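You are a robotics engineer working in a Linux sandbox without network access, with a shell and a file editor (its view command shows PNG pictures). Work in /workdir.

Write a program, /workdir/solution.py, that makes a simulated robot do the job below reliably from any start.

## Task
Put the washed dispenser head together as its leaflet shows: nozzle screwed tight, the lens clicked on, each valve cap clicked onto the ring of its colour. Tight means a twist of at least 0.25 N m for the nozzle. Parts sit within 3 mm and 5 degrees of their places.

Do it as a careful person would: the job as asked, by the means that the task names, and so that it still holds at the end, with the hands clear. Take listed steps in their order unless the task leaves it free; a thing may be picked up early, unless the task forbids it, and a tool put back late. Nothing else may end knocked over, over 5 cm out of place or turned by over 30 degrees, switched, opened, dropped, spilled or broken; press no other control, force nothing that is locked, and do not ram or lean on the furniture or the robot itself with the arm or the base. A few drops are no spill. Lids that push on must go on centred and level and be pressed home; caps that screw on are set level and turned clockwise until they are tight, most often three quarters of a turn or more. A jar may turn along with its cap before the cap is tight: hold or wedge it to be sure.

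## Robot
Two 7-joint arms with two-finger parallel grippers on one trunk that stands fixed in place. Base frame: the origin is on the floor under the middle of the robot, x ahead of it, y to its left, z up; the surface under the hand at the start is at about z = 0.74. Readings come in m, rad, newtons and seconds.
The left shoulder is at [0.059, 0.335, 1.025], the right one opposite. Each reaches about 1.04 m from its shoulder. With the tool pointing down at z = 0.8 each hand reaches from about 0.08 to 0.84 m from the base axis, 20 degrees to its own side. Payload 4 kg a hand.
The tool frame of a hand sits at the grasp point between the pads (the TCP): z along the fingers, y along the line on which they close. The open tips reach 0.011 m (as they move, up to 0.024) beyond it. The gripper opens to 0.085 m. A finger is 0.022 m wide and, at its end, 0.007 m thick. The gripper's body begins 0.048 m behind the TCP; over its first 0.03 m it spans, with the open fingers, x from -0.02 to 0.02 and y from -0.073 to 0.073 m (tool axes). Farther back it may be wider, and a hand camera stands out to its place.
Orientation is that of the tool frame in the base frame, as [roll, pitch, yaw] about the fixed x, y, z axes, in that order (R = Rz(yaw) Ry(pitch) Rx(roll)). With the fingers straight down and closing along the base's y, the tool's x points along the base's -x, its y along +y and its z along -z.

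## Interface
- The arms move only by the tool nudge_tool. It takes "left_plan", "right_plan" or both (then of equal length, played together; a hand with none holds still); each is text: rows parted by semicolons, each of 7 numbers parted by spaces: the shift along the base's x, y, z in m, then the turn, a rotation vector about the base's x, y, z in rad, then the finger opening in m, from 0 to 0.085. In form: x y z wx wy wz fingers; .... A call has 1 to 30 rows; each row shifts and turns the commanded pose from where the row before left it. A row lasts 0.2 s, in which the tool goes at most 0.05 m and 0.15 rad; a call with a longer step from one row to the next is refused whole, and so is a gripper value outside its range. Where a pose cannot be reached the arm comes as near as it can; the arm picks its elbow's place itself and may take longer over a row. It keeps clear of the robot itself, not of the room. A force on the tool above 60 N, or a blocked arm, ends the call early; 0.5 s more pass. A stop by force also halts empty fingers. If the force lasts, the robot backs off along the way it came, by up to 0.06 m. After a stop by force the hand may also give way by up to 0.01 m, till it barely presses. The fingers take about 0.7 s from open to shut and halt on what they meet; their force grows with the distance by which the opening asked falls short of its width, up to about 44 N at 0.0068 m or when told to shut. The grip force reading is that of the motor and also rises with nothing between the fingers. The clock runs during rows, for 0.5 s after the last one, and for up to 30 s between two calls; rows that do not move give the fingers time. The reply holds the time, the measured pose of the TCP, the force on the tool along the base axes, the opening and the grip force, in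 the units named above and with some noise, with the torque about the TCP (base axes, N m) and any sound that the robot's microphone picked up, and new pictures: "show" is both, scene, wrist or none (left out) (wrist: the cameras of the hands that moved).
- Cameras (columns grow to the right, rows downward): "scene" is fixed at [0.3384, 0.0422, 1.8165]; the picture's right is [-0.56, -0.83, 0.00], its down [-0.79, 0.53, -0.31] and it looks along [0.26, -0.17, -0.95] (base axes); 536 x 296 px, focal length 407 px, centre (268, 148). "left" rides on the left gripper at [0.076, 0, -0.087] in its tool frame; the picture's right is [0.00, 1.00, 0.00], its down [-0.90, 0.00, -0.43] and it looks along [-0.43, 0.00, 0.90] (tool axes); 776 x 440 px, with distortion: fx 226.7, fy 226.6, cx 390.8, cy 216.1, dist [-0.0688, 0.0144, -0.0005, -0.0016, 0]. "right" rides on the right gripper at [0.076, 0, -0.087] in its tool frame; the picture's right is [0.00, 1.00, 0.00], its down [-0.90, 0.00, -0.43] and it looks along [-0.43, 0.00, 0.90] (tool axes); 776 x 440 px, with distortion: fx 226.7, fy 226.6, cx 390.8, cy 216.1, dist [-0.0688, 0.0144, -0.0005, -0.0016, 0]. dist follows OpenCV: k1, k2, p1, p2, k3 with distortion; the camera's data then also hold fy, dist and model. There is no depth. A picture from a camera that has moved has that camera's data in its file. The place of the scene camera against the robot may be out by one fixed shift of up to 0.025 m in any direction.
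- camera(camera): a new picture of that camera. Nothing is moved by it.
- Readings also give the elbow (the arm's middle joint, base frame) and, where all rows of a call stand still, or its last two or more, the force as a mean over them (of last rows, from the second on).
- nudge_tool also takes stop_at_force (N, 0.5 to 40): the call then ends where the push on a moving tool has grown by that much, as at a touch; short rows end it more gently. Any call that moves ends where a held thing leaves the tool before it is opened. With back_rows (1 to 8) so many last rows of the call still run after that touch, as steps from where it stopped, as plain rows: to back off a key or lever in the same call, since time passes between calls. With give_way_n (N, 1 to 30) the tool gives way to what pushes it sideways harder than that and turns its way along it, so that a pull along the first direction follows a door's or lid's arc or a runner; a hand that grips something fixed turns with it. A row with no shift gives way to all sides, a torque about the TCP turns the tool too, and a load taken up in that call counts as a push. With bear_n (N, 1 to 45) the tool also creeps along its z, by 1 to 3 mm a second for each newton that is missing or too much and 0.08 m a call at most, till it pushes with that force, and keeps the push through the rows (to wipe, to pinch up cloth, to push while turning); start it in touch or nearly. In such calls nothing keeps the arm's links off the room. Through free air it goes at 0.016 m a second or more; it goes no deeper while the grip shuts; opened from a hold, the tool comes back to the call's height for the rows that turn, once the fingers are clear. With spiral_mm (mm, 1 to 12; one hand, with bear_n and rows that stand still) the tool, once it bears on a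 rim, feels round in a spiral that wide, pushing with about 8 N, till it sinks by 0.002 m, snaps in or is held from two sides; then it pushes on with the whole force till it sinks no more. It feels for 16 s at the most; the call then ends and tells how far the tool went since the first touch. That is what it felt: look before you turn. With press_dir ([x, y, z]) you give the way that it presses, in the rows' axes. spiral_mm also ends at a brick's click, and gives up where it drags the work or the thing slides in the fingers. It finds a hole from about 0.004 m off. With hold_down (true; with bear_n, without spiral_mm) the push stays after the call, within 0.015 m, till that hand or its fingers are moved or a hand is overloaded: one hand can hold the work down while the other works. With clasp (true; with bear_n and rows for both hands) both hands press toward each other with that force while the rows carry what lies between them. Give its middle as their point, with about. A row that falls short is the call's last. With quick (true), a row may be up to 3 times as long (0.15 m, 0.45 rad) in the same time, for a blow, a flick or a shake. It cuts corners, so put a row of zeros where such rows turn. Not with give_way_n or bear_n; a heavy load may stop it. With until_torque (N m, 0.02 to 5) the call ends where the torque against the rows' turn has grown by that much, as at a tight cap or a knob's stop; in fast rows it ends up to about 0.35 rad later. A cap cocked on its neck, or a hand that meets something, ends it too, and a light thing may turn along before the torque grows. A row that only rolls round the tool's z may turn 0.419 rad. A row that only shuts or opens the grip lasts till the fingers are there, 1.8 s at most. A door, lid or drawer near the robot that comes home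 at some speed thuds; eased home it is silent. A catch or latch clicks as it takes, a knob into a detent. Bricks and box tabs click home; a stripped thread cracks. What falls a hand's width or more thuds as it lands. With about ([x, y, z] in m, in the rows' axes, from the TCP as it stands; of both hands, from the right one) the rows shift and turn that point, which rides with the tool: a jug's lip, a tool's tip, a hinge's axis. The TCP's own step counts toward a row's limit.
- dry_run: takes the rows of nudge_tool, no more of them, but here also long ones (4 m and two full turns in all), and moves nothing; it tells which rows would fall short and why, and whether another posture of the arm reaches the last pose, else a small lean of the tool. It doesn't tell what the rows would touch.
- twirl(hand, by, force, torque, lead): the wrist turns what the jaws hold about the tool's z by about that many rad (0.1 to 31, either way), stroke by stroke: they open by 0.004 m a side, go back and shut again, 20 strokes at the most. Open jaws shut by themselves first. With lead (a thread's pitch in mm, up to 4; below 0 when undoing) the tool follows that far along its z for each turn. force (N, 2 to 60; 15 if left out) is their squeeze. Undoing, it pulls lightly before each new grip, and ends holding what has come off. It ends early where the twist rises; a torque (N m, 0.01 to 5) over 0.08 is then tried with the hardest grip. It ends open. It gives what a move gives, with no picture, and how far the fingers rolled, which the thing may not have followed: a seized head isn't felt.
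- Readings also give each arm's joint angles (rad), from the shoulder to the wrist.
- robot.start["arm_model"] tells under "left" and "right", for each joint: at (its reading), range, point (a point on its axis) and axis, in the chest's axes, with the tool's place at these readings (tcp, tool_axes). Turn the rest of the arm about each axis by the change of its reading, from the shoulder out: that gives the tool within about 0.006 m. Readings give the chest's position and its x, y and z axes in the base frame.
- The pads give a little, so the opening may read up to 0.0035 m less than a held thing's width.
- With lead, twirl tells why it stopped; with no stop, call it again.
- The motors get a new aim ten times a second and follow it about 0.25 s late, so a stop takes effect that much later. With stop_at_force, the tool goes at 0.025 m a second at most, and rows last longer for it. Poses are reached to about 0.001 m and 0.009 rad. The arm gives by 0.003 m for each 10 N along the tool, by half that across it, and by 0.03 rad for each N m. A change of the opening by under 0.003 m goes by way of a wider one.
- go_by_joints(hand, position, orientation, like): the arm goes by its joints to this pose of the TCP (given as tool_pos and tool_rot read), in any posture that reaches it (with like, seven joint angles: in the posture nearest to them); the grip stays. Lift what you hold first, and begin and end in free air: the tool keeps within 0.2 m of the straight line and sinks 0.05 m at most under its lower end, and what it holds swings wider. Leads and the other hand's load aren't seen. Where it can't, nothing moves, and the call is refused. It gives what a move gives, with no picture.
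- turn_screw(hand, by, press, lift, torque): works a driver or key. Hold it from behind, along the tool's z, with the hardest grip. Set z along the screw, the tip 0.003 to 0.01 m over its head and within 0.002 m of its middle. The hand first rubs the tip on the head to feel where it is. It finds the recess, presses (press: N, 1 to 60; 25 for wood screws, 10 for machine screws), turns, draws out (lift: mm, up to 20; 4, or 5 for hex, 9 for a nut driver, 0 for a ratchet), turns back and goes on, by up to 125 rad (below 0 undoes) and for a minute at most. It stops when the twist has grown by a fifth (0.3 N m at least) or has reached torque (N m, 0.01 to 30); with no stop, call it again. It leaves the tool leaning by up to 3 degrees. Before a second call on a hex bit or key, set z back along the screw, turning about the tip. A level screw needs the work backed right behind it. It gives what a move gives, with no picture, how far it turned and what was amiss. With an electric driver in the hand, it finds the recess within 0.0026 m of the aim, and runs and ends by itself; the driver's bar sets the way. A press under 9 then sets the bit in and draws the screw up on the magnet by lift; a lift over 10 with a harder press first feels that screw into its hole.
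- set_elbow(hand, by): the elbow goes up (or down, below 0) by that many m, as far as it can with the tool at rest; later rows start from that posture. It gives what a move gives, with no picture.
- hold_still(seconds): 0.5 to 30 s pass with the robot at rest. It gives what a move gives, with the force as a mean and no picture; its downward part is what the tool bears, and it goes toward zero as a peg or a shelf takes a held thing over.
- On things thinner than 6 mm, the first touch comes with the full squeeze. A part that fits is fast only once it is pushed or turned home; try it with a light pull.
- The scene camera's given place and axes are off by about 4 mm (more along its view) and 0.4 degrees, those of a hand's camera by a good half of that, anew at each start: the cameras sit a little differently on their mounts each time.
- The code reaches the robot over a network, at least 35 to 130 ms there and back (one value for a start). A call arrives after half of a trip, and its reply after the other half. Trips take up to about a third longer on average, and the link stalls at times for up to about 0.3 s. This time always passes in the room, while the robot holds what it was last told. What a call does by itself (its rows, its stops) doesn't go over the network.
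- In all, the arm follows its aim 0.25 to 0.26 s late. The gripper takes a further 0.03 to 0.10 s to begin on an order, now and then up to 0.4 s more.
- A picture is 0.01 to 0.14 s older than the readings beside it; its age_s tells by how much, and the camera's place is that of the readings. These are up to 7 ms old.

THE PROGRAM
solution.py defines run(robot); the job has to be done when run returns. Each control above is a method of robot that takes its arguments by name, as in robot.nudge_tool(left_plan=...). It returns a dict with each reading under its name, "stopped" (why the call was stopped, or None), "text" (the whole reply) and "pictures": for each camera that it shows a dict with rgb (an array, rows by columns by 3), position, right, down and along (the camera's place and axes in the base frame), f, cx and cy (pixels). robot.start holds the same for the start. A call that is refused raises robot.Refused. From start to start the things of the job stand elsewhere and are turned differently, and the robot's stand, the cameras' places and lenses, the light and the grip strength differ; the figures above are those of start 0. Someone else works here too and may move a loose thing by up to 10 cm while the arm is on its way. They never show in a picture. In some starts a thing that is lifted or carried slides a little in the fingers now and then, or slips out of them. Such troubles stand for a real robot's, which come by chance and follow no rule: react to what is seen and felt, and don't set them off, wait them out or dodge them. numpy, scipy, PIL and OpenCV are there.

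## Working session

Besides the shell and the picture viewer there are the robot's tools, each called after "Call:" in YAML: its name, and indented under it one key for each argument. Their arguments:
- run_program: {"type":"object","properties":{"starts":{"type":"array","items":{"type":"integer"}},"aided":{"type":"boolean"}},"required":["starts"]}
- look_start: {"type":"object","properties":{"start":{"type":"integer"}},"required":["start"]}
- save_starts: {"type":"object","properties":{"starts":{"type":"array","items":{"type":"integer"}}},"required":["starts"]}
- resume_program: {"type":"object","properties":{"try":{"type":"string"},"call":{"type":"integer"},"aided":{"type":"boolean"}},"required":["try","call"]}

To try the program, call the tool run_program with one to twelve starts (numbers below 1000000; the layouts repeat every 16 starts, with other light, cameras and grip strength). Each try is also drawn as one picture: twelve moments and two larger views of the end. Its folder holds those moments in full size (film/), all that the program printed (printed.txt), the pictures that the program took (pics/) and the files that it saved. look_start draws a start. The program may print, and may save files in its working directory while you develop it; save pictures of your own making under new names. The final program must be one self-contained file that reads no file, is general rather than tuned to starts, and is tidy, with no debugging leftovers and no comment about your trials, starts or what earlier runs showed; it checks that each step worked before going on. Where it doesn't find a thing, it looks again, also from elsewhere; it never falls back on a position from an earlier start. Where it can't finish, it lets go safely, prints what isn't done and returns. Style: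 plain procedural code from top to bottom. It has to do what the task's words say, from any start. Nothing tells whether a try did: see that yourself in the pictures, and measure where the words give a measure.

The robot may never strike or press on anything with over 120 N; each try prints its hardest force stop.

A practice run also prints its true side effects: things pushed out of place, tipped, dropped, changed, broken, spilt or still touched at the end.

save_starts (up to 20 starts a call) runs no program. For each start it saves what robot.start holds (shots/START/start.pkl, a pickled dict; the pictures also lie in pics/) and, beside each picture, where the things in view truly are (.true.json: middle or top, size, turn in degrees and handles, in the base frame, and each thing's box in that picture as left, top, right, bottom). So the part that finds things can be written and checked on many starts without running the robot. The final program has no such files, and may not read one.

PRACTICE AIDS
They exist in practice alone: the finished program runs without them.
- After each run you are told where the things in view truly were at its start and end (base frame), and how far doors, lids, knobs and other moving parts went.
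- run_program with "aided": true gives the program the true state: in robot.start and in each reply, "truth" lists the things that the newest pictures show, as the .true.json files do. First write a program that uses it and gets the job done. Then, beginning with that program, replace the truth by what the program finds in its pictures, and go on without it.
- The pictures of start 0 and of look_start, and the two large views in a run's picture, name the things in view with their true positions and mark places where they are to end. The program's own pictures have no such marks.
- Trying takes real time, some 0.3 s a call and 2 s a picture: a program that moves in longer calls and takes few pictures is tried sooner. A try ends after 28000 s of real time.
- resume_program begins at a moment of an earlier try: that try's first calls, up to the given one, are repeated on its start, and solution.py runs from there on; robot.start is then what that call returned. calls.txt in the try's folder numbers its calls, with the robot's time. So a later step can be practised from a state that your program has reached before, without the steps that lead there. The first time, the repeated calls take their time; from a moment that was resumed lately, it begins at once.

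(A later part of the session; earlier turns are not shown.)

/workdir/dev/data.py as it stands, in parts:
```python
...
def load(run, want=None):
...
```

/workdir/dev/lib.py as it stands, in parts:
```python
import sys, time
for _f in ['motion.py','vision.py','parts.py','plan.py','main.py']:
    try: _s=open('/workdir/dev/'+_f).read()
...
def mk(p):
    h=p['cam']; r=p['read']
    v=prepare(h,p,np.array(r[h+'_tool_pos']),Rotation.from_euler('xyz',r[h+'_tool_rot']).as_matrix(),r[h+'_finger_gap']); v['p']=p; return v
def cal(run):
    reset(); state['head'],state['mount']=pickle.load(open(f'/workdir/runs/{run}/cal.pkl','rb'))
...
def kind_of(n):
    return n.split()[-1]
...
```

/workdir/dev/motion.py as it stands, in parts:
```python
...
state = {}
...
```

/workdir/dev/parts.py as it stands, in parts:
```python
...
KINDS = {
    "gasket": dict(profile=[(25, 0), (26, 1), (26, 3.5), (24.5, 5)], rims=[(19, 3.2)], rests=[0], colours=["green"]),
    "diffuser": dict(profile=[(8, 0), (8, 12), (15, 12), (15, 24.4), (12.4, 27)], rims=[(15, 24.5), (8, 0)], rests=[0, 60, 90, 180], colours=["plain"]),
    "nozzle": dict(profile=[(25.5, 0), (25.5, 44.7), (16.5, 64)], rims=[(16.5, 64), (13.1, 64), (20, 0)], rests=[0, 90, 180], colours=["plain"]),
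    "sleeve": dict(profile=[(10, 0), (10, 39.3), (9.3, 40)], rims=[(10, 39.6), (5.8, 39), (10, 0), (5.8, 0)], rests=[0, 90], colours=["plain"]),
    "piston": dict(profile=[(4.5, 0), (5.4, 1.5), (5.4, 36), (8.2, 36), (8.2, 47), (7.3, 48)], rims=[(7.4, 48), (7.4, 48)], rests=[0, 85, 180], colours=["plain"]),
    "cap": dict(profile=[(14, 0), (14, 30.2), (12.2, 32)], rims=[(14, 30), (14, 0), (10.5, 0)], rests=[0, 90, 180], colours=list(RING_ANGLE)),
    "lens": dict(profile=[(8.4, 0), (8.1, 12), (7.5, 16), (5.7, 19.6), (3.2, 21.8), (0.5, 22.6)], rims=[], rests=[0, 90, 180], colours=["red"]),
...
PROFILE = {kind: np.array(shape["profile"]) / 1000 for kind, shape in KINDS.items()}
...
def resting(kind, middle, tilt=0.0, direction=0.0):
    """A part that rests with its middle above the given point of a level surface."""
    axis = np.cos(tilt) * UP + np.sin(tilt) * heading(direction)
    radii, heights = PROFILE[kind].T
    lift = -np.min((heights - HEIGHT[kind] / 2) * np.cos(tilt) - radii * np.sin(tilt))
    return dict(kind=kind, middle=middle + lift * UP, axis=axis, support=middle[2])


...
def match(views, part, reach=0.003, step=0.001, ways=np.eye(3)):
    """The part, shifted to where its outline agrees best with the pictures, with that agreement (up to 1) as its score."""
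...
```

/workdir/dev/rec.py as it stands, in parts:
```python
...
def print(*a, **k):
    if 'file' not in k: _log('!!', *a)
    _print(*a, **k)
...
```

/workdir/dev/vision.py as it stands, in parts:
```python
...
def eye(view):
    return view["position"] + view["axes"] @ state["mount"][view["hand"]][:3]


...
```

```bash
cd /workdir/runs/010_start1; sed -n 75,175p log.txt | cut -c1-230
```

```text
 167.1 ## slid? 0.83 0.84 [-0.8 -0.   0.8]
 167.1   c67 nudge r 2 {'stop_at_force': 4.0} [582.5  28.8 848.1] [-1.3  0.4 -0.7] 51.7 [ 0.3  1.1 -0.9  1.   0.8  1.4  1.9] 
 171.0   c68 nudge r 1  [581.8  31.1 846. ] [ 0.6  0.6 -0.7] 51.7 [ 0.3  1.1 -0.9  1.   0.8  1.4  2. ] 
 171.7   c69 nudge r 1 {'stop_at_force': 4.0} [581.4  30.  833.5] [ 0.7 -0.5  0.7] 51.7 [ 0.3  1.1 -0.9  1.   0.8  1.3  1.9] 
 172.8   c70 nudge r 1  [581.7  31.8 832.4] [-0.4 -0.3  0.5] 51.7 [ 0.3  1.1 -0.9  1.   0.8  1.3  1.9] 
 173.5   c71 nudge r 1  [582.3  30.3 831.6] [ 0.8 -0.1  0.5] 51.7 [ 0.3  1.1 -0.9  1.   0.8  1.3  1.9] 
 174.3   c72 nudge r 1  [581.3  30.  830. ] [ 0.6  0.4 -0.1] 51.7 [ 0.3  1.1 -0.9  1.   0.8  1.3  1.9] 
 175.0   c73 nudge r 1  [582.3  30.1 829. ] [ 0.  -0.1 -0.4] 51.7 [ 0.3  1.1 -0.9  1.   0.8  1.3  1.9] 
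 175.8   c74 nudge r 1  [580.8  31.  827.9] [-0.1  0.3 -0.8] 51.7 [ 0.3  1.1 -0.9  1.   0.8  1.3  1.9] 
 176.5   c75 nudge r 1  [582.3  30.1 826.9] [0.6 0.4 0.1] 51.7 [ 0.3  1.1 -0.9  1.   0.8  1.3  1.9] 
 177.3 ## centred [ 0.36 -0.16 15.6 ]
 177.3   c76 nudge r 5 {'stop_at_force': 3.0} [582.3  30.  816.4] [ 0.1 -0.2 -0.3] 51.7 [ 0.3  1.1 -0.9  1.   0.8  1.3  1.9] 
 178.8 ## down [ 0.39 -0.27  5.1 ] -0.58 [ 0.1 -0.2 -0.3]
 178.8   c77 nudge r 1  [582.2  29.5 815.9] [0.3 0.9 0.1] 62.2 [ 0.3  1.1 -0.9  1.   0.8  1.3  1.9] 
 179.8   c78 nudge r 1  [582.3  28.4 842.9] [-0.6  0.2 -0.3] 62.2 [ 0.3  1.1 -0.9  1.   0.8  1.3  2. ] 
 180.5   c79 nudge r 1  [583.   30.1 842.8] [ 0.8  0.7 -0.1] 62.2 [ 0.3  1.1 -0.9  1.   0.8  1.4  2. ] 
 181.3   c80 nudge r 1  [582.9  30.  842.8] [-1.2 -0.1  0.1] 42.4 [ 0.3  1.1 -0.9  1.   0.8  1.4  2. ] 
 182.2   c81 nudge r 7 {'stop_at_force': 3.0} [582.4  30.9 822.2] [-1.4  0.4  0.8] 42.4 [ 0.3  1.1 -0.9  1.   0.8  1.3  1.9] stopped in row 7 (right hand): TOUCH
 184.8 ## seated gasket 0.07 True
 184.8 ## plan right 0.30 diffuser/pla(425.3 -18.6 754 t0 d0 s0.70 T6.1) [ 0.43 -0.02  0.77 -0.17  0.  ] [ 0.58  0.03  0.83 -0.17  0.  ] True
 184.8   c82 nudge r 7  [500.5 -31.  926.2] [ 1.3 -0.2  0.5] 42.4 [ 0.1  0.8 -1.   1.4  0.7  1.3  1.8] 
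 187.1   c83 nudge r 1 {'show': 'wrist'} [500.8 -30.6 926. ] [ 0.6  0.  -0.1] 42.4 [ 0.1  0.8 -1.   1.3  0.7  1.3  1.9] 
 187.8 ## seen diffuser/pla(425.3 -18.6 754 t0 d0 s0.84 T6.1)
 187.8 ## dry every row is in reach
 187.8 ## plan right 0.30 diffuser/pla(425.4 -18.7 754 t0 d0 s0.84 T6.1) [ 0.43 -0.02  0.77 -0.17  0.  ] [ 0.58  0.03  0.83 -0.17  0.  ] True
 187.8   c85 nudge r 3  [424.5 -21.4 922. ] [-0.4 -0.6  0.2] 40.4 [ 0.1  0.8 -1.   1.6  0.7  1.2  1.7] 
 189.6   c86 nudge r 2  [426.3 -17.2 852.9] [ 1.1  0.1 -0.3] 40.4 [ 0.2  0.9 -1.   1.6  0.8  1.1  1.6] 
 190.6   c87 nudge r 1 {'show': 'wrist'} [426.3 -17.4 852.9] [-0.2 -0.6 -1.1] 40.4 [ 0.2  0.9 -1.   1.6  0.8  1.1  1.6] 
 191.3 ## seen diffuser/pla(425.7 -18.5 754 t0 d0 s0.73 T6.1)
 191.3   c88 nudge r 1  [425.7 -18.1 853. ] [0.1 0.  0.4] 40.4 [ 0.2  0.8 -1.   1.6  0.8  1.1  1.6] 
 192.2   c89 nudge r 3 {'stop_at_force': 5.0} [422.6 -18.3 771.8] [0.9 0.4 0.9] 40.4 [ 0.2  1.  -0.9  1.7  0.9  0.9  1.5] 
 196.1   c90 nudge r 1 {'show': 'wrist'} [422.7 -18.3 772.2] [ 1.1  0.1 -0.4] 40.4 [ 0.2  1.  -0.9  1.7  0.9  0.9  1.5] 
 196.8 ## seen diffuser/pla(426.1 -18.7 754 t0 d0 s0.49 T6.1)
 196.8   c91 nudge r 1  [426.1 -18.3 772.4] [-0.5  0.4 -0.1] 40.4 [ 0.2  1.  -0.9  1.7  0.9  0.9  1.5] 
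 197.8   c92 nudge r 1  [427.2 -18.1 772.2] [-0.1  0.  -0.2] 29.7 [ 0.2  1.  -0.9  1.7  0.9  0.9  1.5] 
 198.9 ## held [ 1.29  0.   18.62] [ 0. -0. -1.] 29.70
 198.9   c93 nudge r 8  [584.8  28.7 925.3] [ 1.1 -0.7  0.5] 29.7 [ 0.3  1.  -0.9  0.8  0.8  1.5  2. ] 
 201.1   c94 nudge r 1 {'show': 'wrist'} [585.2  28.1 925.8] [ 0.5 -0.1 -0.3] 29.7 [ 0.3  1.  -0.9  0.8  0.8  1.5  2. ] 
 201.9 ## slid? 0.58 0.58 [ 0.4  0.  -0.4]
 201.9   c95 nudge r 2 {'stop_at_force': 4.0} [584.9  29.1 863.7] [-0.5 -0.1  0.2] 29.7 [ 0.3  1.1 -0.9  0.9  0.8  1.4  2. ] 
 205.1   c96 nudge r 1  [582.5  29.6 861.6] [0.1 0.7 0.6] 29.7 [ 0.3  1.1 -0.9  1.   0.8  1.4  2. ] 
 205.9   c97 nudge r 1 {'stop_at_force': 4.0} [582.3  30.6 849.6] [-0.8  0.3 -0.3] 29.7 [ 0.3  1.1 -0.9  1.   0.8  1.4  2. ] 
 206.9   c98 nudge r 1  [583.6  29.7 848.2] [ 0.1 -1.4 -1. ] 29.7 [ 0.3  1.1 -0.9  1.   0.8  1.4  2. ] 
 207.7   c99 nudge r 1  [583.3  29.8 847.3] [0.6 0.1 0. ] 29.7 [ 0.3  1.1 -0.9  1.   0.8  1.4  2. ] 
 208.4   c100 nudge r 1  [582.8  29.6 847.3] [-0.3  0.8 -0.3] 29.7 [ 0.3  1.1 -0.9  1.   0.8  1.4  2. ] 
 209.2   c101 nudge r 1  [583.8  30.2 845.7] [-0.9 -0.5  0.2] 29.7 [ 0.3  1.1 -0.9  1.   0.8  1.4  2. ] 
 209.9   c102 nudge r 1  [583.3  31.1 844.6] [0.  0.1 0.2] 29.7 [ 0.3  1.1 -0.9  1.   0.8  1.4  2. ] 
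 210.7   c103 nudge r 1  [583.1  29.6 843.5] [ 0.3 -0.5  0.4] 29.7 [ 0.3  1.1 -0.9  1.   0.8  1.4  2. ] 
 211.4 ## centred [-0.24 -0.4  14.3 ]
 211.4   c104 nudge r 5 {'stop_at_force': 3.0} [583.3  29.1 834.7] [ 1.2 -0.7  0.3] 29.7 [ 0.3  1.1 -0.9  1.   0.8  1.3  2. ] 
 213.0 ## down [-0.03 -0.86  5.5 ] 0.27 [ 1.2 -0.7  0.3]
 213.0   c105 nudge r 1  [583.3  29.1 834.7] [0.1 0.5 0.3] 39.8 [ 0.3  1.1 -0.9  1.   0.8  1.3  2. ] 
 213.9   c106 nudge r 1  [583.5  29.4 865.6] [ 0.2  0.  -0.3] 39.8 [ 0.3  1.1 -0.9  0.9  0.8  1.4  2. ] 
 214.7   c107 nudge r 1  [582.1  30.2 866.4] [ 0.3  0.3 -0.4] 39.8 [ 0.3  1.1 -0.9  0.9  0.8  1.4  2. ] 
 215.4   c108 nudge r 1  [582.2  30.2 866.5] [ 0.1 -0.3  0.1] 0.1 [ 0.3  1.1 -0.9  0.9  0.8  1.4  2. ] 
 216.6   c109 nudge r 7 {'stop_at_force': 3.0} [581.5  30.5 847.7] [ 0.2  0.2 -0.1] 0.1 [ 0.3  1.1 -0.9  1.   0.8  1.4  2. ] stopped in row 7 (right hand): TOUCH
 218.8 ## seated diffuser -0.20 True
 218.8 ## plan right 0.80 nozzle/pla(705.4 -210.8 772 t0 d0 s0.66 T7.0) [ 0.71 -0.21  0.78 -0.52  0.  ] [ 0.58  0.03  0.84 -0.52  0.  ] True
 218.8   c110 nudge r 14  [ 755.3 -267.7  875.1] [-0.4 -0.1 -1.2] 0.1 [-0.   1.2 -0.7  0.4  0.7  1.6  2. ] 
 222.5   c111 nudge r 1 {'show': 'wrist'} [ 755.4 -267.8  875.6] [0.  0.4 0.4] 0.1 [-0.   1.2 -0.7  0.5  0.7  1.6  2. ] 
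 223.2 ## seen nozzle/pla(705.6 -211.0 772 t0 d0 s0.79 T7.0)
 223.2 ## dry every row is in reach
 223.2 ## plan right 0.80 nozzle/pla(705.6 -211.0 772 t0 d0 s0.79 T7.0) [ 0.71 -0.21  0.78 -0.87  0.  ] [ 0.58  0.03  0.84 -0.87  0.  ] True
 223.2   c113 nudge r 3  [ 705.3 -210.   875.6] [ 0.1  0.1 -0.5] 60.9 [-0.1  1.1 -0.8  0.8  0.7  1.4  1.8] 
 224.8   c114 nudge r 1  [ 706.5 -212.3  855.8] [ 0.7 -0.5  0.6] 60.9 [-0.1  1.1 -0.8  0.8  0.7  1.4  1.8] 
 225.6   c115 nudge r 1 {'show': 'wrist'} [ 706.1 -211.8  855.3] [-0.8 -0.2 -0.4] 60.9 [-0.1  1.1 -0.8  0.8  0.7  1.4  1.8] 
 226.3 ## seen nozzle/pla(705.6 -210.8 772 t0 d0 s0.67 T7.0)
 226.3   c116 nudge r 1  [ 705.5 -210.9  855.1] [0.5 0.7 1.3] 60.9 [-0.1  1.1 -0.8  0.8  0.7  1.4  1.8] 
 227.3   c117 nudge r 2 {'stop_at_force': 5.0} [ 705.5 -211.9  777.2] [0.4 0.1 0.7] 60.9 [-0.1  1.2 -0.7  0.9  0.7  1.3  1.7] 
 231.0   c118 nudge r 1 {'show': 'wrist'} [ 705.9 -212.1  777.3] [-0.3 -0.7 -0.6] 60.9 [-0.1  1.2 -0.7  0.9  0.7  1.3  1.7] 
 231.8 ## seen nozzle/pla(705.6 -211.0 772 t0 d0 s0.54 T7.0)
 231.8   c119 nudge r 1  [ 705.5 -211.   776.2] [-0.3  1.   0.3] 60.9 [-0.1  1.2 -0.7  0.9  0.7  1.2  1.7] 
 232.8   c120 nudge r 1  [ 705.5 -211.   776.3] [ 0.  -0.5 -0.3] 51.5 [-0.1  1.2 -0.7  0.9  0.7  1.3  1.7] 
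 234.2 ## held [-0.06  0.    4.22] [-0. -0. -1.] 51.50
 234.2   c121 nudge r 12  [580.8  30.8 922.5] [ 1.  -1.3  0.1] 51.5 [ 0.3  1.  -0.8  0.9  0.6  1.5  1.4] 
 237.2   c122 nudge r 1 {'show': 'wrist'} [580.4  30.8 923. ] [ 0.7  0.2 -1.5] 51.5 [ 0.3  1.  -0.8  0.9  0.6  1.5  1.4] 
 237.9 ## slid? 0.44 0.44 [-0.4 -0.   0.4]
 237.9   c123 nudge r 2 {'stop_at_force': 4.0} [580.7  30.3 868. ] [-0.6 -0.3 -0.9] 51.5 [ 0.3  1.  -0.8  1.   0.7  1.4  1.3] 
 241.2   c124 nudge r 1  [581.9  29.6 865.4] [ 0.4 -0.1 -1. ] 51.5 [ 0.3  1.  -0.8  1.   0.7  1.4  1.3] 
 242.0   c125 nudge r 1 {'stop_at_force': 4.0} [581.6  30.3 853.7] [-0.2  0.9 -1.8] 51.5 [ 0.3  1.1 -0.8  1.   0.7  1.3  1.3] 
 243.0   c126 nudge r 1  [581.8  29.5 853.1] [ 0.   1.  -0.8] 51.5 [ 0.3  1.1 -0.8  1.   0.7  1.3  1.3] 
 243.8   c127 nudge r 1  [582.6  30.9 852.3] [-0.2 -0.2 -0.6] 51.5 [ 0.3  1.1 -0.8  1.   0.7  1.3  1.3] 
 244.6   c128 nudge r 1  [581.5  30.3 852.2] [ 0.   0.8 -0.4] 51.5 [ 0.3  1.1 -0.8  1.   0.7  1.3  1.3] 
 245.3   c129 nudge r 1  [581.7  30.6 850.7] [-0.1 -0.3 -1. ] 51.5 [ 0.3  1.1 -0.8  1.   0.7  1.3  1.3] 
 246.1   c130 nudge r 1  [582.9  29.7 849. ] [ 0.7  0.6 -0.2] 51.5 [ 0.3  1.1 -0.8  1.   0.7  1.3  1.3] 
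 246.8   c131 nudge r 1  [582.2  29.6 848. ] [ 1.2  0.4 -0.7] 51.5 [ 0.3  1.1 -0.8  1.   0.7  1.3  1.3] 
 247.6 ## centred [ 0.24 -0.6   5.7 ]
 247.6   c132 nudge r 3 {'stop_at_force': 3.0} [581.8  30.4 843.2] [-0.1 -0.2 -1.4] 51.2 [ 0.3  1.1 -0.8  1.   0.7  1.3  1.3] 
 248.7 ## down [-0.16  0.2   0.9 ] 0.86 [-0.1 -0.2 -1.4]
 248.7   c133 nudge r 1  [582.   30.  843.7] [-1.3  0.5  0.5] 61.6 [ 0.3  1.1 -0.8  1.   0.7  1.3  1.3] 
 249.9   c134 nudge r 13  [581.7  29.7 924.7] [ 0.8  0.1 -0.2] 61.6 [ 0.4  0.9 -0.5  0.8  0.4  1.4  0.1] 
 253.1   c135 nudge r 3 {'stop_at_force': 4.0} [581.5  30.5 832.2] [0.7 0.  1. ] 61.0 [ 0.4  1.  -0.5  1.   0.5  1.2  0.1] 
 257.2   c136 nudge r 1  [582.6  31.2 833.7] [0.1 0.1 1.3] 61.7 [ 0.4  1.  -0.5  1.   0.5  1.2  0.1] 
 258.0   c137 nudge r 1  [581.9  29.9 832.6] [ 0.4 -0.3 -0.4] 61.7 [ 0.4  1.  -0.5  1.   0.5  1.2  0.1] 
 258.8   c138 nudge r 1  [582.1  30.  834.2] [0.3 0.1 0.3] 61.7 [ 0.4  1.  -0.5  1.   0.5  1.2  0.1] 
 259.5   c139 twirl r 1 {'by': 6.283185307179586, 'force': 30, 'torque': 0.45, 'lead': 2} [582.1  30.3 831.6] [ 0.2 -1.5 -0.1] 64.9 [ 0.8  1.   0.4  1.  -0.4  1.2 -2.6] fingers rolled: 6.283 | strokes: 3
 282.5 ## twirl None tact_force: [0.2, -1.5, -0.1]
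right_mean force: [0.04, 0.04, 0.02]
right_wrist_torque: [-0.01, 0.01, -0.01]
right_finger_gap: 0.0649
right_grip_force: 0.0
```

```bash
cd /workdir/dev; OMP_NUM_THREADS=1 python t9.py 2>&1 | cut -c1-150; cat ../shots/0/*scene*.true.json 2>/dev/null | python -c "
import json,sys
d=json.load(sys.stdin)
for t in (d if isinstance(d,list) else d.get('things',d)): print({k:v for k,v in t.items() if k in('name','size')})" | sort | uniq | head -30
```

```text
start0 piston 0.65 0.63 0.66 [-1.2  0.6] 0.63 0.69 [-1.6  1. ]
start0 diffuser 0.62 0.10 0.59 [0.4 1.6] 0.10 0.55 [0. 2.]
start0 cap 0.76 0.65 0.83 [-1.6  2. ] 0.21 0.83 [-1.8  0.2]
start0 cap 0.65 0.69 0.81 [-1.6  1.8] 0.66 0.79 [-1.4  1.6]
start0 nozzle 0.67 0.44 0.52 [-0.6  1. ] 0.41 0.47 [-0.6  1.2]
start0 lens 0.70 0.77 0.77 [-0.  -0.4] 0.76 0.77 [-0.  -0.4]
start1 sleeve 0.62 0.42 0.56 [-2.4  3.2] 0.43 0.57 [-2.4  3.2]
start1 piston 0.57 0.52 0.50 [ 0.6 -0.2] 0.52 0.52 [ 0.4 -0.2]
start1 sleeve 0.55 0.46 0.68 [-2.4  3.4] 0.48 0.65 [-2.4  3.4]
start1 piston 0.54 0.55 0.54 [-0.8  1.4] 0.51 0.51 [-0.8  1.4]
start1 sleeve 0.60 0.38 0.60 [-1.4  2.8] 0.42 0.59 [-1.2  2.6]
start1 piston 0.49 0.61 0.60 [ 4.4 -4. ] 0.62 0.61 [ 1.2 -0.8]
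start1 cap 0.74 0.63 0.78 [-2.6  2.6] 0.65 0.80 [-2.6  2.6]
start1 cap 0.65 0.56 0.78 [-2.   2.6] 0.57 0.80 [-2.   2.6]
start1 cap 0.70 0.56 0.77 [-2.4  2.8] 0.53 0.78 [-2.4  2.8]
start1 nozzle 0.67 0.49 0.49 [-0.4  0.4] 0.46 0.50 [-0.6  0.8]
start1 lens 0.79 0.67 0.65 [-0.2 -0. ] 0.68 0.66 [-0.4  0.2]
start2 piston 0.58 0.66 0.69 [-1.4  2.4] 0.67 0.71 [-0.6  1.4]
start2 sleeve 0.55 0.49 0.74 [-2.8  3.6] 0.49 0.72 [-3.2  4.2]
start2 piston 0.55 0.69 0.68 [-0.4  0.8] 0.70 0.69 [-1.   1.4]
start2 diffuser 0.66 0.65 0.65 [-0.6  1.2] 0.65 0.66 [-0.6  1.2]
start2 cap 0.74 0.43 0.83 [-3.2  2.8] 0.05 0.83 [-3.4 -0.4]
start2 nozzle 0.65 0.52 0.53 [0.  0.2] 0.54 0.54 [0.  0.2]
start2 lens 0.79 0.71 0.77 [-1.   0.4] 0.71 0.76 [-1.   0.4]
start11 sleeve 0.47 0.37 0.72 [-3.4  4.6] 0.38 0.73 [-3.4  4.6]
start11 piston 0.61 0.65 0.60 [-1.4  2.2] 0.65 0.60 [-1.4  2.2]
start11 sleeve 0.55 0.40 0.68 [-3.2  4. ] 0.41 0.68 [-3.2  4. ]
start11 sleeve 0.51 0.28 0.66 [-3.8  5.4] 0.28 0.64 [-3.6  5. ]
start11 cap 0.75 0.57 0.80 [-2.2  2.4] 0.55 0.80 [-2.4  2.6]
start11 nozzle 0.62 0.32 0.51 [-0.8  1.8] 0.31 0.54 [-0.6  1.8]
start11 lens 0.76 0.71 0.71 [-0.  -0.2] 0.70 0.70 [-0.2  0. ]Traceback (most recent call last):
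  File "<string>", line 3, in <module>
    d=json.load(sys.stdin)
    return loads(fp.read(),
        cls=cls, object_hook=object_hook,
        parse_float=parse_float, parse_int=parse_int,
        parse_constant=parse_constant, object_pairs_hook=object_pairs_hook, **kw)
    return _default_decoder.decode(s)
           ~~~~~~~~~~~~~~~~~~~~~~~^^^
    obj, end = self.raw_decode(s, idx=_w(s, 0).end())
               ~~~~~~~~~~~~~~~^^^^^^^^^^^^^^^^^^^^^^^
    raise JSONDecodeError("Expecting value", s, err.value) from None
json.decoder.JSONDecodeError: Expecting value: line 1 column 1 (char 0)
```

```bash
cd /workdir/dev; cat > t26.py <<'E'
from lib import *
import copy
ps=load('010_start1',lambda q:q['tag'] in('C','H','B','A'))
base={k:(copy.deepcopy(KINDS[k]),PROFILE[k].copy()) for k in KINDS}
def setr(kind,dr):
    K,P=base[kind]; PROFILE[kind]=P+[dr/1000,0]
    KINDS[kind]['rims']=[(r+dr*(r>0.9*P[:,0].max()*1000),h) for r,h in K['rims']]
res={}
for k,p in enumerate(ps[:75]):
    if p['tag']!='H': continue
    state.update({a:p['state'][a] for a in('head','table','mount')})
    held=p['state']['held']; kind=held['kind']
    v=mk(p); V=[mk(q) for q in ps[k-3:k]]
    part=dict(held,middle=v['position']+v['axes']@held['middle'],axis=v['axes']@held['axis'])
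    t=min([t for t in ps[k-1]['truth'] if kind_of(t['name'])==kind],key=lambda t:np.linalg.norm((t['centre']-V[2]['position'])[:2]))
    tp=resting(kind,np.r_[t['centre'][:2],0.74+(0.01 if kind=='gasket' else 0)])
    row=[];row2=[]
    for dr in np.arange(-0.8,0.41,0.2):
        setr(kind,dr)
        row.append(match([v],part,0.0006,0.0002,v['axes'].T[[0,2,1]])['score'])
        row2.append(match(V,tp,0.0008,0.0002)['score'])
    setr(kind,0)
    print(kind,np.array(row),np.array(row2),'gap %.1f'%(p['read'][p['cam']+'_finger_gap']*1000), t.get('size'))
E
OMP_NUM_THREADS=1 python t26.py
```

```text
gasket [0.71 0.79 0.84 0.84 0.83 0.79 0.69] [0.57 0.66 0.74 0.79 0.79 0.76 0.68] gap 51.7 [0.052, 0.052, 0.005]
diffuser [0.38 0.46 0.54 0.58 0.58 0.57 0.56] [0.48 0.5  0.53 0.58 0.62 0.63 0.62] gap 29.7 [0.03, 0.03, 0.027]
nozzle [0.4  0.42 0.42 0.43 0.44 0.42 0.41] [0.54 0.59 0.63 0.66 0.67 0.66 0.62] gap 51.5 [0.052, 0.052, 0.064]
sleeve [0.62 0.68 0.68 0.67 0.58 0.47 0.36] [0.49 0.55 0.58 0.6  0.62 0.59 0.54] gap 19.5 [0.02, 0.02, 0.04]
sleeve [0.4  0.53 0.65 0.64 0.61 0.59 0.52] [0.4  0.44 0.49 0.5  0.53 0.52 0.47] gap 20.1 [0.02, 0.02, 0.04]
sleeve [0.52 0.54 0.54 0.52 0.44 0.35 0.3 ] [0.45 0.51 0.57 0.59 0.59 0.55 0.46] gap 20.1 [0.02, 0.02, 0.04]
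sleeve [0.57 0.55 0.59 0.55 0.48 0.38 0.33] [0.5  0.54 0.58 0.59 0.58 0.52 0.45] gap 20.0 [0.02, 0.02, 0.04]
sleeve [0.5  0.56 0.59 0.58 0.5  0.4  0.35] [0.46 0.48 0.51 0.55 0.57 0.54 0.47] gap 19.6 [0.02, 0.02, 0.04]
piston [0.34 0.36 0.43 0.53 0.58 0.6  0.57] [0.43 0.48 0.5  0.5  0.51 0.49 0.48] gap 16.7 [0.017, 0.017, 0.048]
piston [0.31 0.37 0.45 0.5  0.5  0.56 0.58] [0.42 0.46 0.5  0.52 0.53 0.5  0.48] gap 16.3 [0.017, 0.017, 0.048]
piston [0.41 0.48 0.57 0.62 0.64 0.6  0.5 ] [0.41 0.46 0.47 0.49 0.48 0.45 0.45] gap 16.7 [0.017, 0.017, 0.048]
piston [0.42 0.5  0.55 0.59 0.6  0.59 0.58] [0.4  0.45 0.5  0.55 0.56 0.51 0.45] gap 16.4 [0.017, 0.017, 0.048]
cap [0.47 0.58 0.65 0.65 0.6  0.47 0.4 ] [0.57 0.65 0.73 0.78 0.78 0.74 0.66] gap 27.3 [0.028, 0.028, 0.032]
cap [0.69 0.72 0.74 0.66 0.56 0.44 0.36] [0.61 0.67 0.73 0.76 0.74 0.68 0.6 ] gap 27.2 [0.028, 0.028, 0.032]
cap [0.73 0.77 0.77 0.74 0.65 0.53 0.43] [0.58 0.64 0.7  0.72 0.71 0.65 0.57] gap 26.9 [0.028, 0.028, 0.032]
cap [0.73 0.75 0.74 0.68 0.56 0.46 0.37] [0.58 0.62 0.68 0.7  0.69 0.64 0.57] gap 27.0 [0.028, 0.028, 0.032]
cap [0.7  0.77 0.77 0.73 0.62 0.5  0.41] [0.62 0.66 0.71 0.71 0.68 0.63 0.56] gap 27.2 [0.028, 0.028, 0.032]
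cap [0.71 0.76 0.77 0.76 0.63 0.51 0.4 ] [0.6  0.66 0.71 0.72 0.71 0.65 0.57] gap 27.3 [0.028, 0.028, 0.032]
```

```bash
cd /workdir/runs/010_start1; sed -n 68,78p calls.txt | cut -c1-250; grep "## centred\|## down" log.txt | cut -c1-100 | head -30
```

```text
68 171.7 s nudge_tool
69 172.8 s nudge_tool
70 173.5 s nudge_tool
71 174.3 s nudge_tool
72 175.0 s nudge_tool
73 175.8 s nudge_tool
74 176.5 s nudge_tool
75 177.3 s nudge_tool
76 178.8 s nudge_tool
77 179.8 s nudge_tool
78 180.5 s nudge_tool
 177.3 ## centred [ 0.36 -0.16 15.6 ]
 178.8 ## down [ 0.39 -0.27  5.1 ] -0.58 [ 0.1 -0.2 -0.3]
 211.4 ## centred [-0.24 -0.4  14.3 ]
 213.0 ## down [-0.03 -0.86  5.5 ] 0.27 [ 1.2 -0.7  0.3]
 247.6 ## centred [ 0.24 -0.6   5.7 ]
 248.7 ## down [-0.16  0.2   0.9 ] 0.86 [-0.1 -0.2 -1.4]
 403.1 ## centred [-0.33 -0.25 27.5 ]
 405.2 ## down [-0.09 -0.5  11.2 ] -0.57 [-0.5  0.5 -0.5]
 448.9 ## centred [-0.6  -0.82 27.6 ]
 451.3 ## down [-0.6  -0.22 10.2 ] -0.34 [0.9 0.2 0.3]
 515.5 ## centred [-0.1 -0.1 28.7]
 518.0 ## down [ 0.4 -0.3  8.8] -0.84 [-0.2  0.  -0.2]
 552.6 ## centred [ 0.05  0.1  28.1 ]
 554.8 ## down [-0.65 -0.4  13.5 ] 0.37 [ 0.8 -0.5 -0.1]
 589.2 ## centred [-0.18  0.21 37.1 ]
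 592.3 ## down [-0.38 -0.29 13.  ] 0.14 [ 0.2 -0.1 -0.1]
 627.0 ## centred [-0.71 -0.73 39.11]
 630.3 ## down [-1.01 -0.83 12.41] 0.59 [ 0.4  1.  -0.9]
 659.9 ## centred [ 0.05 -0.06 43.59]
 663.7 ## down [ 0.55  1.34 10.99] -0.78 [ 0.2  0.2 -0.4]
 696.7 ## centred [ 0.21  0.38 38.8 ]
 700.0 ## down [-0.09  0.08 12.  ] 0.25 [ 0.6 -0.8 -0.1]
 747.4 ## centred [ 0.16 -0.21 15.28]
 749.0 ## down [ 0.16  0.39 11.78] 11.75 [-0.2  0.5 -0.3]
```

```bash
cd /workdir/runs/010_start1; sed -n 568,612p log.txt | cut -c1-200 | grep -v "^right_\|^chest"; grep -n "cap" ../009_start1/printed.txt | head -5; ls ../ 
```

```text
 737.4 ## slid? 0.60 0.66 [-1.6  0.   1.2]
 737.4   c398 nudge r 2 {'stop_at_force': 4.0} [621.   -8.3 860.8] [-0.5 -0.1  0.2] 27.3 [ 0.2  1.1 -0.9  0.8  0.6  1.4  1.5] 
 740.7   c399 nudge r 1  [622.5 -10.  860.6] [-0.3  0.2  0. ] 27.3 [ 0.2  1.1 -0.9  0.8  0.6  1.4  1.5] 
 741.6   c400 nudge r 1 {'stop_at_force': 4.0} [623.1 -10.8 848. ] [-0.5  0.7 -0.6] 27.3 [ 0.2  1.1 -0.9  0.8  0.6  1.4  1.5] 
 742.9   c401 nudge r 1  [621.6  -9.3 846.8] [ 0.3 -0.4 -0.3] 27.3 [ 0.2  1.1 -0.9  0.8  0.6  1.4  1.5] 
 743.6   c402 nudge r 1  [621.9 -10.5 845.8] [-1.   0.3 -1. ] 27.3 [ 0.2  1.1 -0.9  0.8  0.6  1.4  1.5] 
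 744.4   c403 nudge r 1  [622.  -10.4 844.8] [-0.3 -0.2 -0.8] 27.3 [ 0.2  1.1 -0.9  0.9  0.6  1.4  1.5] 
 745.1   c404 nudge r 1  [621.6  -9.4 843.4] [-0.2  0.5  0.3] 27.3 [ 0.2  1.1 -0.9  0.9  0.6  1.4  1.5] 
 745.9   c405 nudge r 1  [622.  -10.5 843.3] [ 0.4 -0.5  0.2] 27.3 [ 0.2  1.1 -0.9  0.9  0.6  1.4  1.5] 
 746.6   c406 nudge r 1  [622.2 -10.4 841. ] [ 0.  -0.6 -0.5] 27.3 [ 0.2  1.2 -0.9  0.9  0.6  1.4  1.5] 
 747.4 ## centred [ 0.16 -0.21 15.28]
 747.4   c407 nudge r 8 {'stop_at_force': 3.0} [622.2  -9.8 837.5] [-0.2  0.5 -0.3] 27.3 [ 0.2  1.2 -0.9  0.9  0.6  1.4  1.5] stopped in row 5 (right hand): TOUCH
 749.0 ## down [ 0.16  0.39 11.78] 11.75 [-0.2  0.5 -0.3]
 749.0   c408 nudge r 3 {'bear_n': 8, 'spiral_mm': 4, 'press_dir': [0, 0, -1]} [621.5  -9.7 825.5] [-0.5 -2.5 -0.1] 27.3 [ 0.2  1.2 -0.8  0.9  0.6  1.3  1.5] the right tool went since the first touch:
 757.5 ## spiral raw stopped in row 3 (right hand): it sank and bears again, or is held from two sides; the commanded pose is now the measured one rce: 39.6
right joints allow a turn about the tool's z of: [5.061, -1.745]
the right tool went since the first touch: [-0.0003, 0.0002, -0.001]
heard: snap
stopped in row 3 (right hand): it sank and bears again, or is held from two sides; the commanded pose is now the measured one
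 757.5   c409 nudge r 3 {'give_way_n': 2} [621.5  -9.7 825.5] [-0.4 -2.4 -0.8] 27.3 [ 0.2  1.2 -0.8  0.9  0.6  1.3  1.5] 
 758.7 ## spiral [-0.5   0.44 -0.22] .8255]
right joints allow a turn about the tool's z of: [5.061, -1.745]
 758.7   c410 nudge r 4 {'stop_at_force': 20.0} [621.5  -9.7 825.5] [-2.6 -5.1  8.9] 27.3 [ 0.2  1.2 -0.8  0.9  0.6  1.3  1.5] 
 760.0 ## pressed -0.25 False
 760.0   c411 nudge r 1  [621.5  -9.7 825.6] [ 0.  -0.2  0.2] 38.4 [ 0.2  1.2 -0.8  0.9  0.6  1.3  1.5] 
 761.4   c412 nudge r 2  [620.5  -9.2 864.6] [ 1.2 -0.4 -0.5] 38.4 [ 0.2  1.1 -0.8  0.8  0.6  1.4  1.5] 
 762.4   c413 nudge r 1  [622.5 -10.4 871. ] [ 0.6 -0.7  0.3] 38.4 [ 0.2  1.1 -0.8  0.8  0.6  1.4  1.5] 
 763.1   c414 nudge r 1  [622.4 -11.3 870.4] [ 0.  -0.5  0.5] 0.0 [ 0.2  1.1 -0.8  0.8  0.6  1.4  1.5] 
 764.3   c415 nudge r 7 {'stop_at_force': 3.0} [624.4 -10.  852.5] [ 0.2 -2.2  0.7] 0.0 [ 0.2  1.1 -0.8  0.8  0.6  1.4  1.5] stopped in row 7 (right hand): TOUCH
 766.4 ## seated cap 0.28 True
 766.4 ## plan right 1.90 cap/red(529.6 -394.6 756 t0 d0 s0.70 T6.1) [ 0.53 -0.39  0.77 -0.87  0.  ] [ 0.54 -0.01  0.83 -2.27  0.  ] True
7:yellow valve cap t=173 [-1. -0.  0.  0.] [-0.  0.  0.  0.] gap 27.3
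8:blue valve cap t=186 [ 0. -1.  0.  0.] [ 0. -0. -0.  0.] gap 27.7
9:red valve cap t=203 [ 0. -0. -0.  0.] [-0. -0.  0.  0.] gap 26.8
002_start8
003_start0
004_start0
005_start0
006_start0
007_start0
008_start0
009_start0
009_start1
009_start11
009_start2
010_start1
```

```bash
cd /workdir/dev; python - <<'E'
import re
s=open('parts.py').read()
s=s.replace('profile=[(10, 0), (10, 39.3), (9.3, 40)], rims=[(10, 39.6), (5.8, 39), (10, 0), (5.8, 0)]','profile=[(9.8, 0), (9.8, 39.3), (9.2, 40)], rims=[(9.8, 39.6), (5.8, 39), (9.8, 0), (5.8, 0)]')
s=s.replace('profile=[(14, 0), (14, 30.2), (12.2, 32)], rims=[(14, 30), (14, 0), (10.5, 0)]','profile=[(13.8, 0), (13.8, 30.2), (12.2, 32)], rims=[(13.8, 30), (13.8, 0), (10.5, 0)]')
open('parts.py','w').write(s)
E
cat > t27.py <<'E'
from lib import *
def chk(view,part):
    ray=part['middle']-eye(view); ray/=np.linalg.norm(ray)
    y=view['axes'][:,1]; ac=np.cross(y,ray)
    st=match([view],part,0.0005,0.00025,np.array([ac,4*ray,y])); mv=match([view],part,0.012,0.0004,np.array([ac,0.5*ray,y]))
    d=mv['middle']-part['middle']
    return '%.2f %.2f [%.1f %.1f]'%(st['score'],mv['score'],d@ac*1000,d@ray*1000)+(' <<<' if mv['score']>st['score']+0.1 else '')
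for run in ['009_start0','009_start1','009_start2','009_start11']:
    cal(run); ps=load(run,lambda q:q['tag'] and q['tag'].split()[0] in('A','B','C','H','H2'))
    for k,p in enumerate(ps):
        if p['tag'][0]!='C': continue
        kind=kind_of(p['tag']); G=ps[k-2:k+3]
        V=[mk(q) for q in G]
        if G[3]['read'][p['cam']+'_finger_gap']<0.005: continue
        t=min([t for t in p['truth'] if kind_of(t['name'])==kind],key=lambda t:np.linalg.norm((t['centre']-V[2]['position'])[:2]))
        part=resting(kind,np.r_[t['centre'][:2],0.74]); part=match(V[:3],match(V[:3],part),0.001,0.0001)
        rel=(part['middle']-V[2]['position'])@V[2]['axes']; rel[1]=0
        print(run[4:],kind,*[chk(v,dict(part,middle=v['position']+v['axes']@rel)) for v in V[3:]])
for p in load('010_start1',lambda q:q['tag']=='H')[:16]:
    state.update({a:p['state'][a] for a in('head','table','mount')})
    held=p['state']['held']; v=mk(p)
    print(held['kind'],chk(v,dict(held,middle=v['position']+v['axes']@held['middle'],axis=v['axes']@held['axis'])))
E
OMP_NUM_THREADS=1 python t27.py
```

```text
start0 piston 0.63 0.65 [-0.8 2.2] 0.66 0.69 [-0.8 1.8]
start0 diffuser 0.19 0.60 [1.2 1.2] <<< 0.21 0.55 [1.2 1.6] <<<
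start0 cap 0.81 0.82 [-0.0 1.4] 0.40 0.81 [-1.2 0.2] <<<
start0 cap 0.80 0.77 [0.0 1.0] 0.77 0.74 [-0.0 1.2]
start0 nozzle 0.52 0.49 [0.4 0.8] 0.46 0.46 [0.4 1.2]
start0 lens 0.76 0.73 [-0.4 -1.4] 0.76 0.73 [-0.4 -1.4]
start1 sleeve 0.55 0.55 [-0.0 2.4] 0.57 0.57 [-0.0 2.2]
start1 piston 0.49 0.50 [0.4 -0.8] 0.51 0.51 [-0.0 1.2]
start1 sleeve 0.65 0.67 [-0.0 3.2] 0.64 0.65 [0.0 3.0]
start1 piston 0.55 0.54 [-0.0 2.4] 0.51 0.50 [-0.0 2.6]
start1 sleeve 0.59 0.59 [0.4 2.2] 0.58 0.58 [0.4 1.6]
start1 piston 0.60 0.61 [1.2 -5.0] 0.62 0.62 [0.8 -2.8]
start1 cap 0.74 0.75 [-0.4 2.6] 0.76 0.77 [-0.4 2.2]
start1 cap 0.74 0.74 [0.0 2.6] 0.76 0.76 [0.0 2.6]
start1 cap 0.73 0.74 [-0.0 2.6] 0.73 0.74 [0.0 2.6]
start1 nozzle 0.49 0.49 [-0.0 0.4] 0.49 0.49 [0.0 1.0]
start1 lens 0.65 0.64 [-0.0 1.0] 0.65 0.65 [0.0 1.0]
start2 piston 0.69 0.69 [0.4 1.0] 0.71 0.71 [0.4 1.2]
start2 sleeve 0.73 0.75 [-0.4 3.2] 0.68 0.73 [-0.4 3.8]
start2 piston 0.68 0.68 [0.0 2.0] 0.69 0.69 [-0.0 1.4]
start2 diffuser 0.65 0.64 [0.4 1.0] 0.66 0.64 [0.4 0.8]
start2 cap 0.57 0.80 [-1.2 3.4] <<< 0.05 0.80 [-3.2 1.2] <<<
start2 nozzle 0.52 0.50 [0.0 0.4] 0.53 0.52 [-0.0 0.4]
start2 lens 0.76 0.74 [-0.4 1.2] 0.75 0.74 [-0.4 1.0]
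start11 sleeve 0.59 0.69 [-0.4 5.4] <<< 0.61 0.70 [-0.4 5.4]
start11 piston 0.59 0.58 [-0.0 3.2] 0.58 0.58 [0.0 3.2]
start11 sleeve 0.61 0.66 [-0.4 4.2] 0.61 0.67 [-0.4 4.2]
start11 sleeve 0.53 0.65 [0.0 5.2] <<< 0.51 0.64 [-0.0 5.2] <<<
start11 cap 0.78 0.76 [-0.0 2.2] 0.76 0.74 [-0.0 2.4]
start11 nozzle 0.50 0.49 [0.4 1.8] 0.53 0.51 [0.8 1.6]
start11 lens 0.69 0.70 [0.0 0.8] 0.69 0.68 [-0.0 1.4]
gasket 0.84 0.81 [-0.4 1.8]
diffuser 0.57 0.58 [-0.0 -0.2]
nozzle 0.43 0.43 [-0.0 0.6]
sleeve 0.70 0.70 [0.0 2.0]
sleeve 0.62 0.62 [0.8 0.6]
sleeve 0.57 0.58 [-0.0 2.8]
sleeve 0.59 0.59 [-0.0 2.8]
sleeve 0.64 0.61 [0.4 2.0]
piston 0.58 0.58 [0.0 -1.4]
piston 0.50 0.53 [1.6 -6.0]
piston 0.64 0.65 [-0.0 1.4]
piston 0.59 0.59 [-0.0 1.2]
cap 0.65 0.64 [-0.4 0.8]
cap 0.74 0.75 [-0.4 2.8]
cap 0.78 0.79 [-0.4 2.2]
cap 0.77 0.79 [-0.4 2.8]
```

```bash
cd /workdir/dev; cat > t28.py <<'E'
from lib import *
for run in ['009_start0','009_start2']:
    cal(run); ps=load(run,lambda q:q['tag'] and q['tag'].split()[0] in('A','B','C','H','H2'))
    for k,p in enumerate(ps):
        if p['tag'][0]!='C': continue
        kind=kind_of(p['tag']); out=[]
        for q in ps[k:k+3]:
            h=q['cam']; pos=np.array(q['read'][h+'_tool_pos']); ax=Rotation.from_euler('xyz',q['read'][h+'_tool_rot']).as_matrix()
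            ts=[t for t in q['truth'] if kind_of(t['name'])==kind]
            if not ts: continue
            t=min(ts,key=lambda t:np.linalg.norm(t['centre']-pos)); out.append(((t['centre']-pos)@ax*1000).round(1)); out.append(np.array(t['size'])*1000)
        print(run[4:],kind,*out)
print(t)
E
OMP_NUM_THREADS=1 python t28.py
```

```text
start0 piston [-0.4 -1.  23.2] [17. 17. 48.] [-1.2 -0.5 23.2] [17. 17. 48.] [-1.  -0.8 23. ] [17. 17. 48.]
start0 piston [-0.5 12.1 36.7] [17. 17. 48.] [ -5.9  42.8 129.3] [17. 17. 48.] [ -5.3  44.5 129.4] [17. 17. 48.]
start0 diffuser [-0.4  0.8 18.2] [30. 30. 27.] [ 0.4 -0.6 19.5] [30. 30. 27.] [-0.4  0.1 19.7] [30. 30. 27.]
start0 cap [ 1.1  0.1 13.8] [28. 28. 32.] [ 0.3  0.3 13.6] [28. 28. 32.] [ 1.1 -0.1 11.9] [28. 28. 32.]
start0 cap [ 0.7 -0.3 14.4] [28. 28. 32.] [ 0.9  0.1 13.7] [28. 28. 32.] [ 1.3 -0.3 14.3] [28. 28. 32.]
start0 nozzle [-0.  -0.2  1.2] [52. 52. 64.] [0.  0.3 1.7] [52. 52. 64.] [0.2 0.5 1.2] [52. 52. 64.]
start0 lens [-0.1  0.4 15. ] [18. 18. 22.] [-0.   0.2 15.7] [18. 18. 22.] [ 0.1 -0.  15.3] [18. 18. 22.]
start2 piston [-0.6  1.3 22.4] [17. 17. 48.] [-0.   0.1 23.2] [17. 17. 48.] [-0.2  0.2 22.9] [17. 17. 48.]
start2 sleeve [ 1.   0.3 19.5] [20. 20. 40.] [-0.   0.  19.4] [20. 20. 40.] [ 0.3 -0.6 19.1] [20. 20. 40.]
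start2 piston [-0.8 -0.7 24.1] [17. 17. 48.] [-0.5 -0.7 24.1] [17. 17. 48.] [-1.2 -0.2 24.4] [17. 17. 48.]
start2 diffuser [-0.1 -0.5 13.8] [30. 30. 27.] [-0.2  0.4 13.5] [30. 30. 27.] [ 0.5 -0.2 13.1] [30. 30. 27.]
start2 cap [ 1.9 -0.8 13. ] [28. 28. 32.] [ 0.6  0.2 12.8] [28. 28. 32.] [-0.2 -0.3  9.7] [28. 28. 32.]
start2 cap [54.8 45.2 13.8] [28. 28. 32.] [ 54.8  46.3 105.6] [28. 28. 32.] [ 52.4  43.7 103.7] [28. 28. 32.]
start2 nozzle [0.9 0.9 2.5] [52. 52. 64.] [ 0.9 -0.4  2.4] [52. 52. 64.] [1.4 0.5 2.8] [52. 52. 64.]
start2 lens [ 1.1  1.6 14.9] [18. 18. 22.] [ 1.8 -0.1 15.2] [18. 18. 22.] [ 0.7 -0.1 15. ] [18. 18. 22.]
{'name': 'pilot lens', 'centre': [0.68, -0.194, 0.84], 'size': [0.018, 0.018, 0.022], 'yaw': 93.0, 'tilt': 0, 'foot_top_z': [0.829, 0.851]}
```

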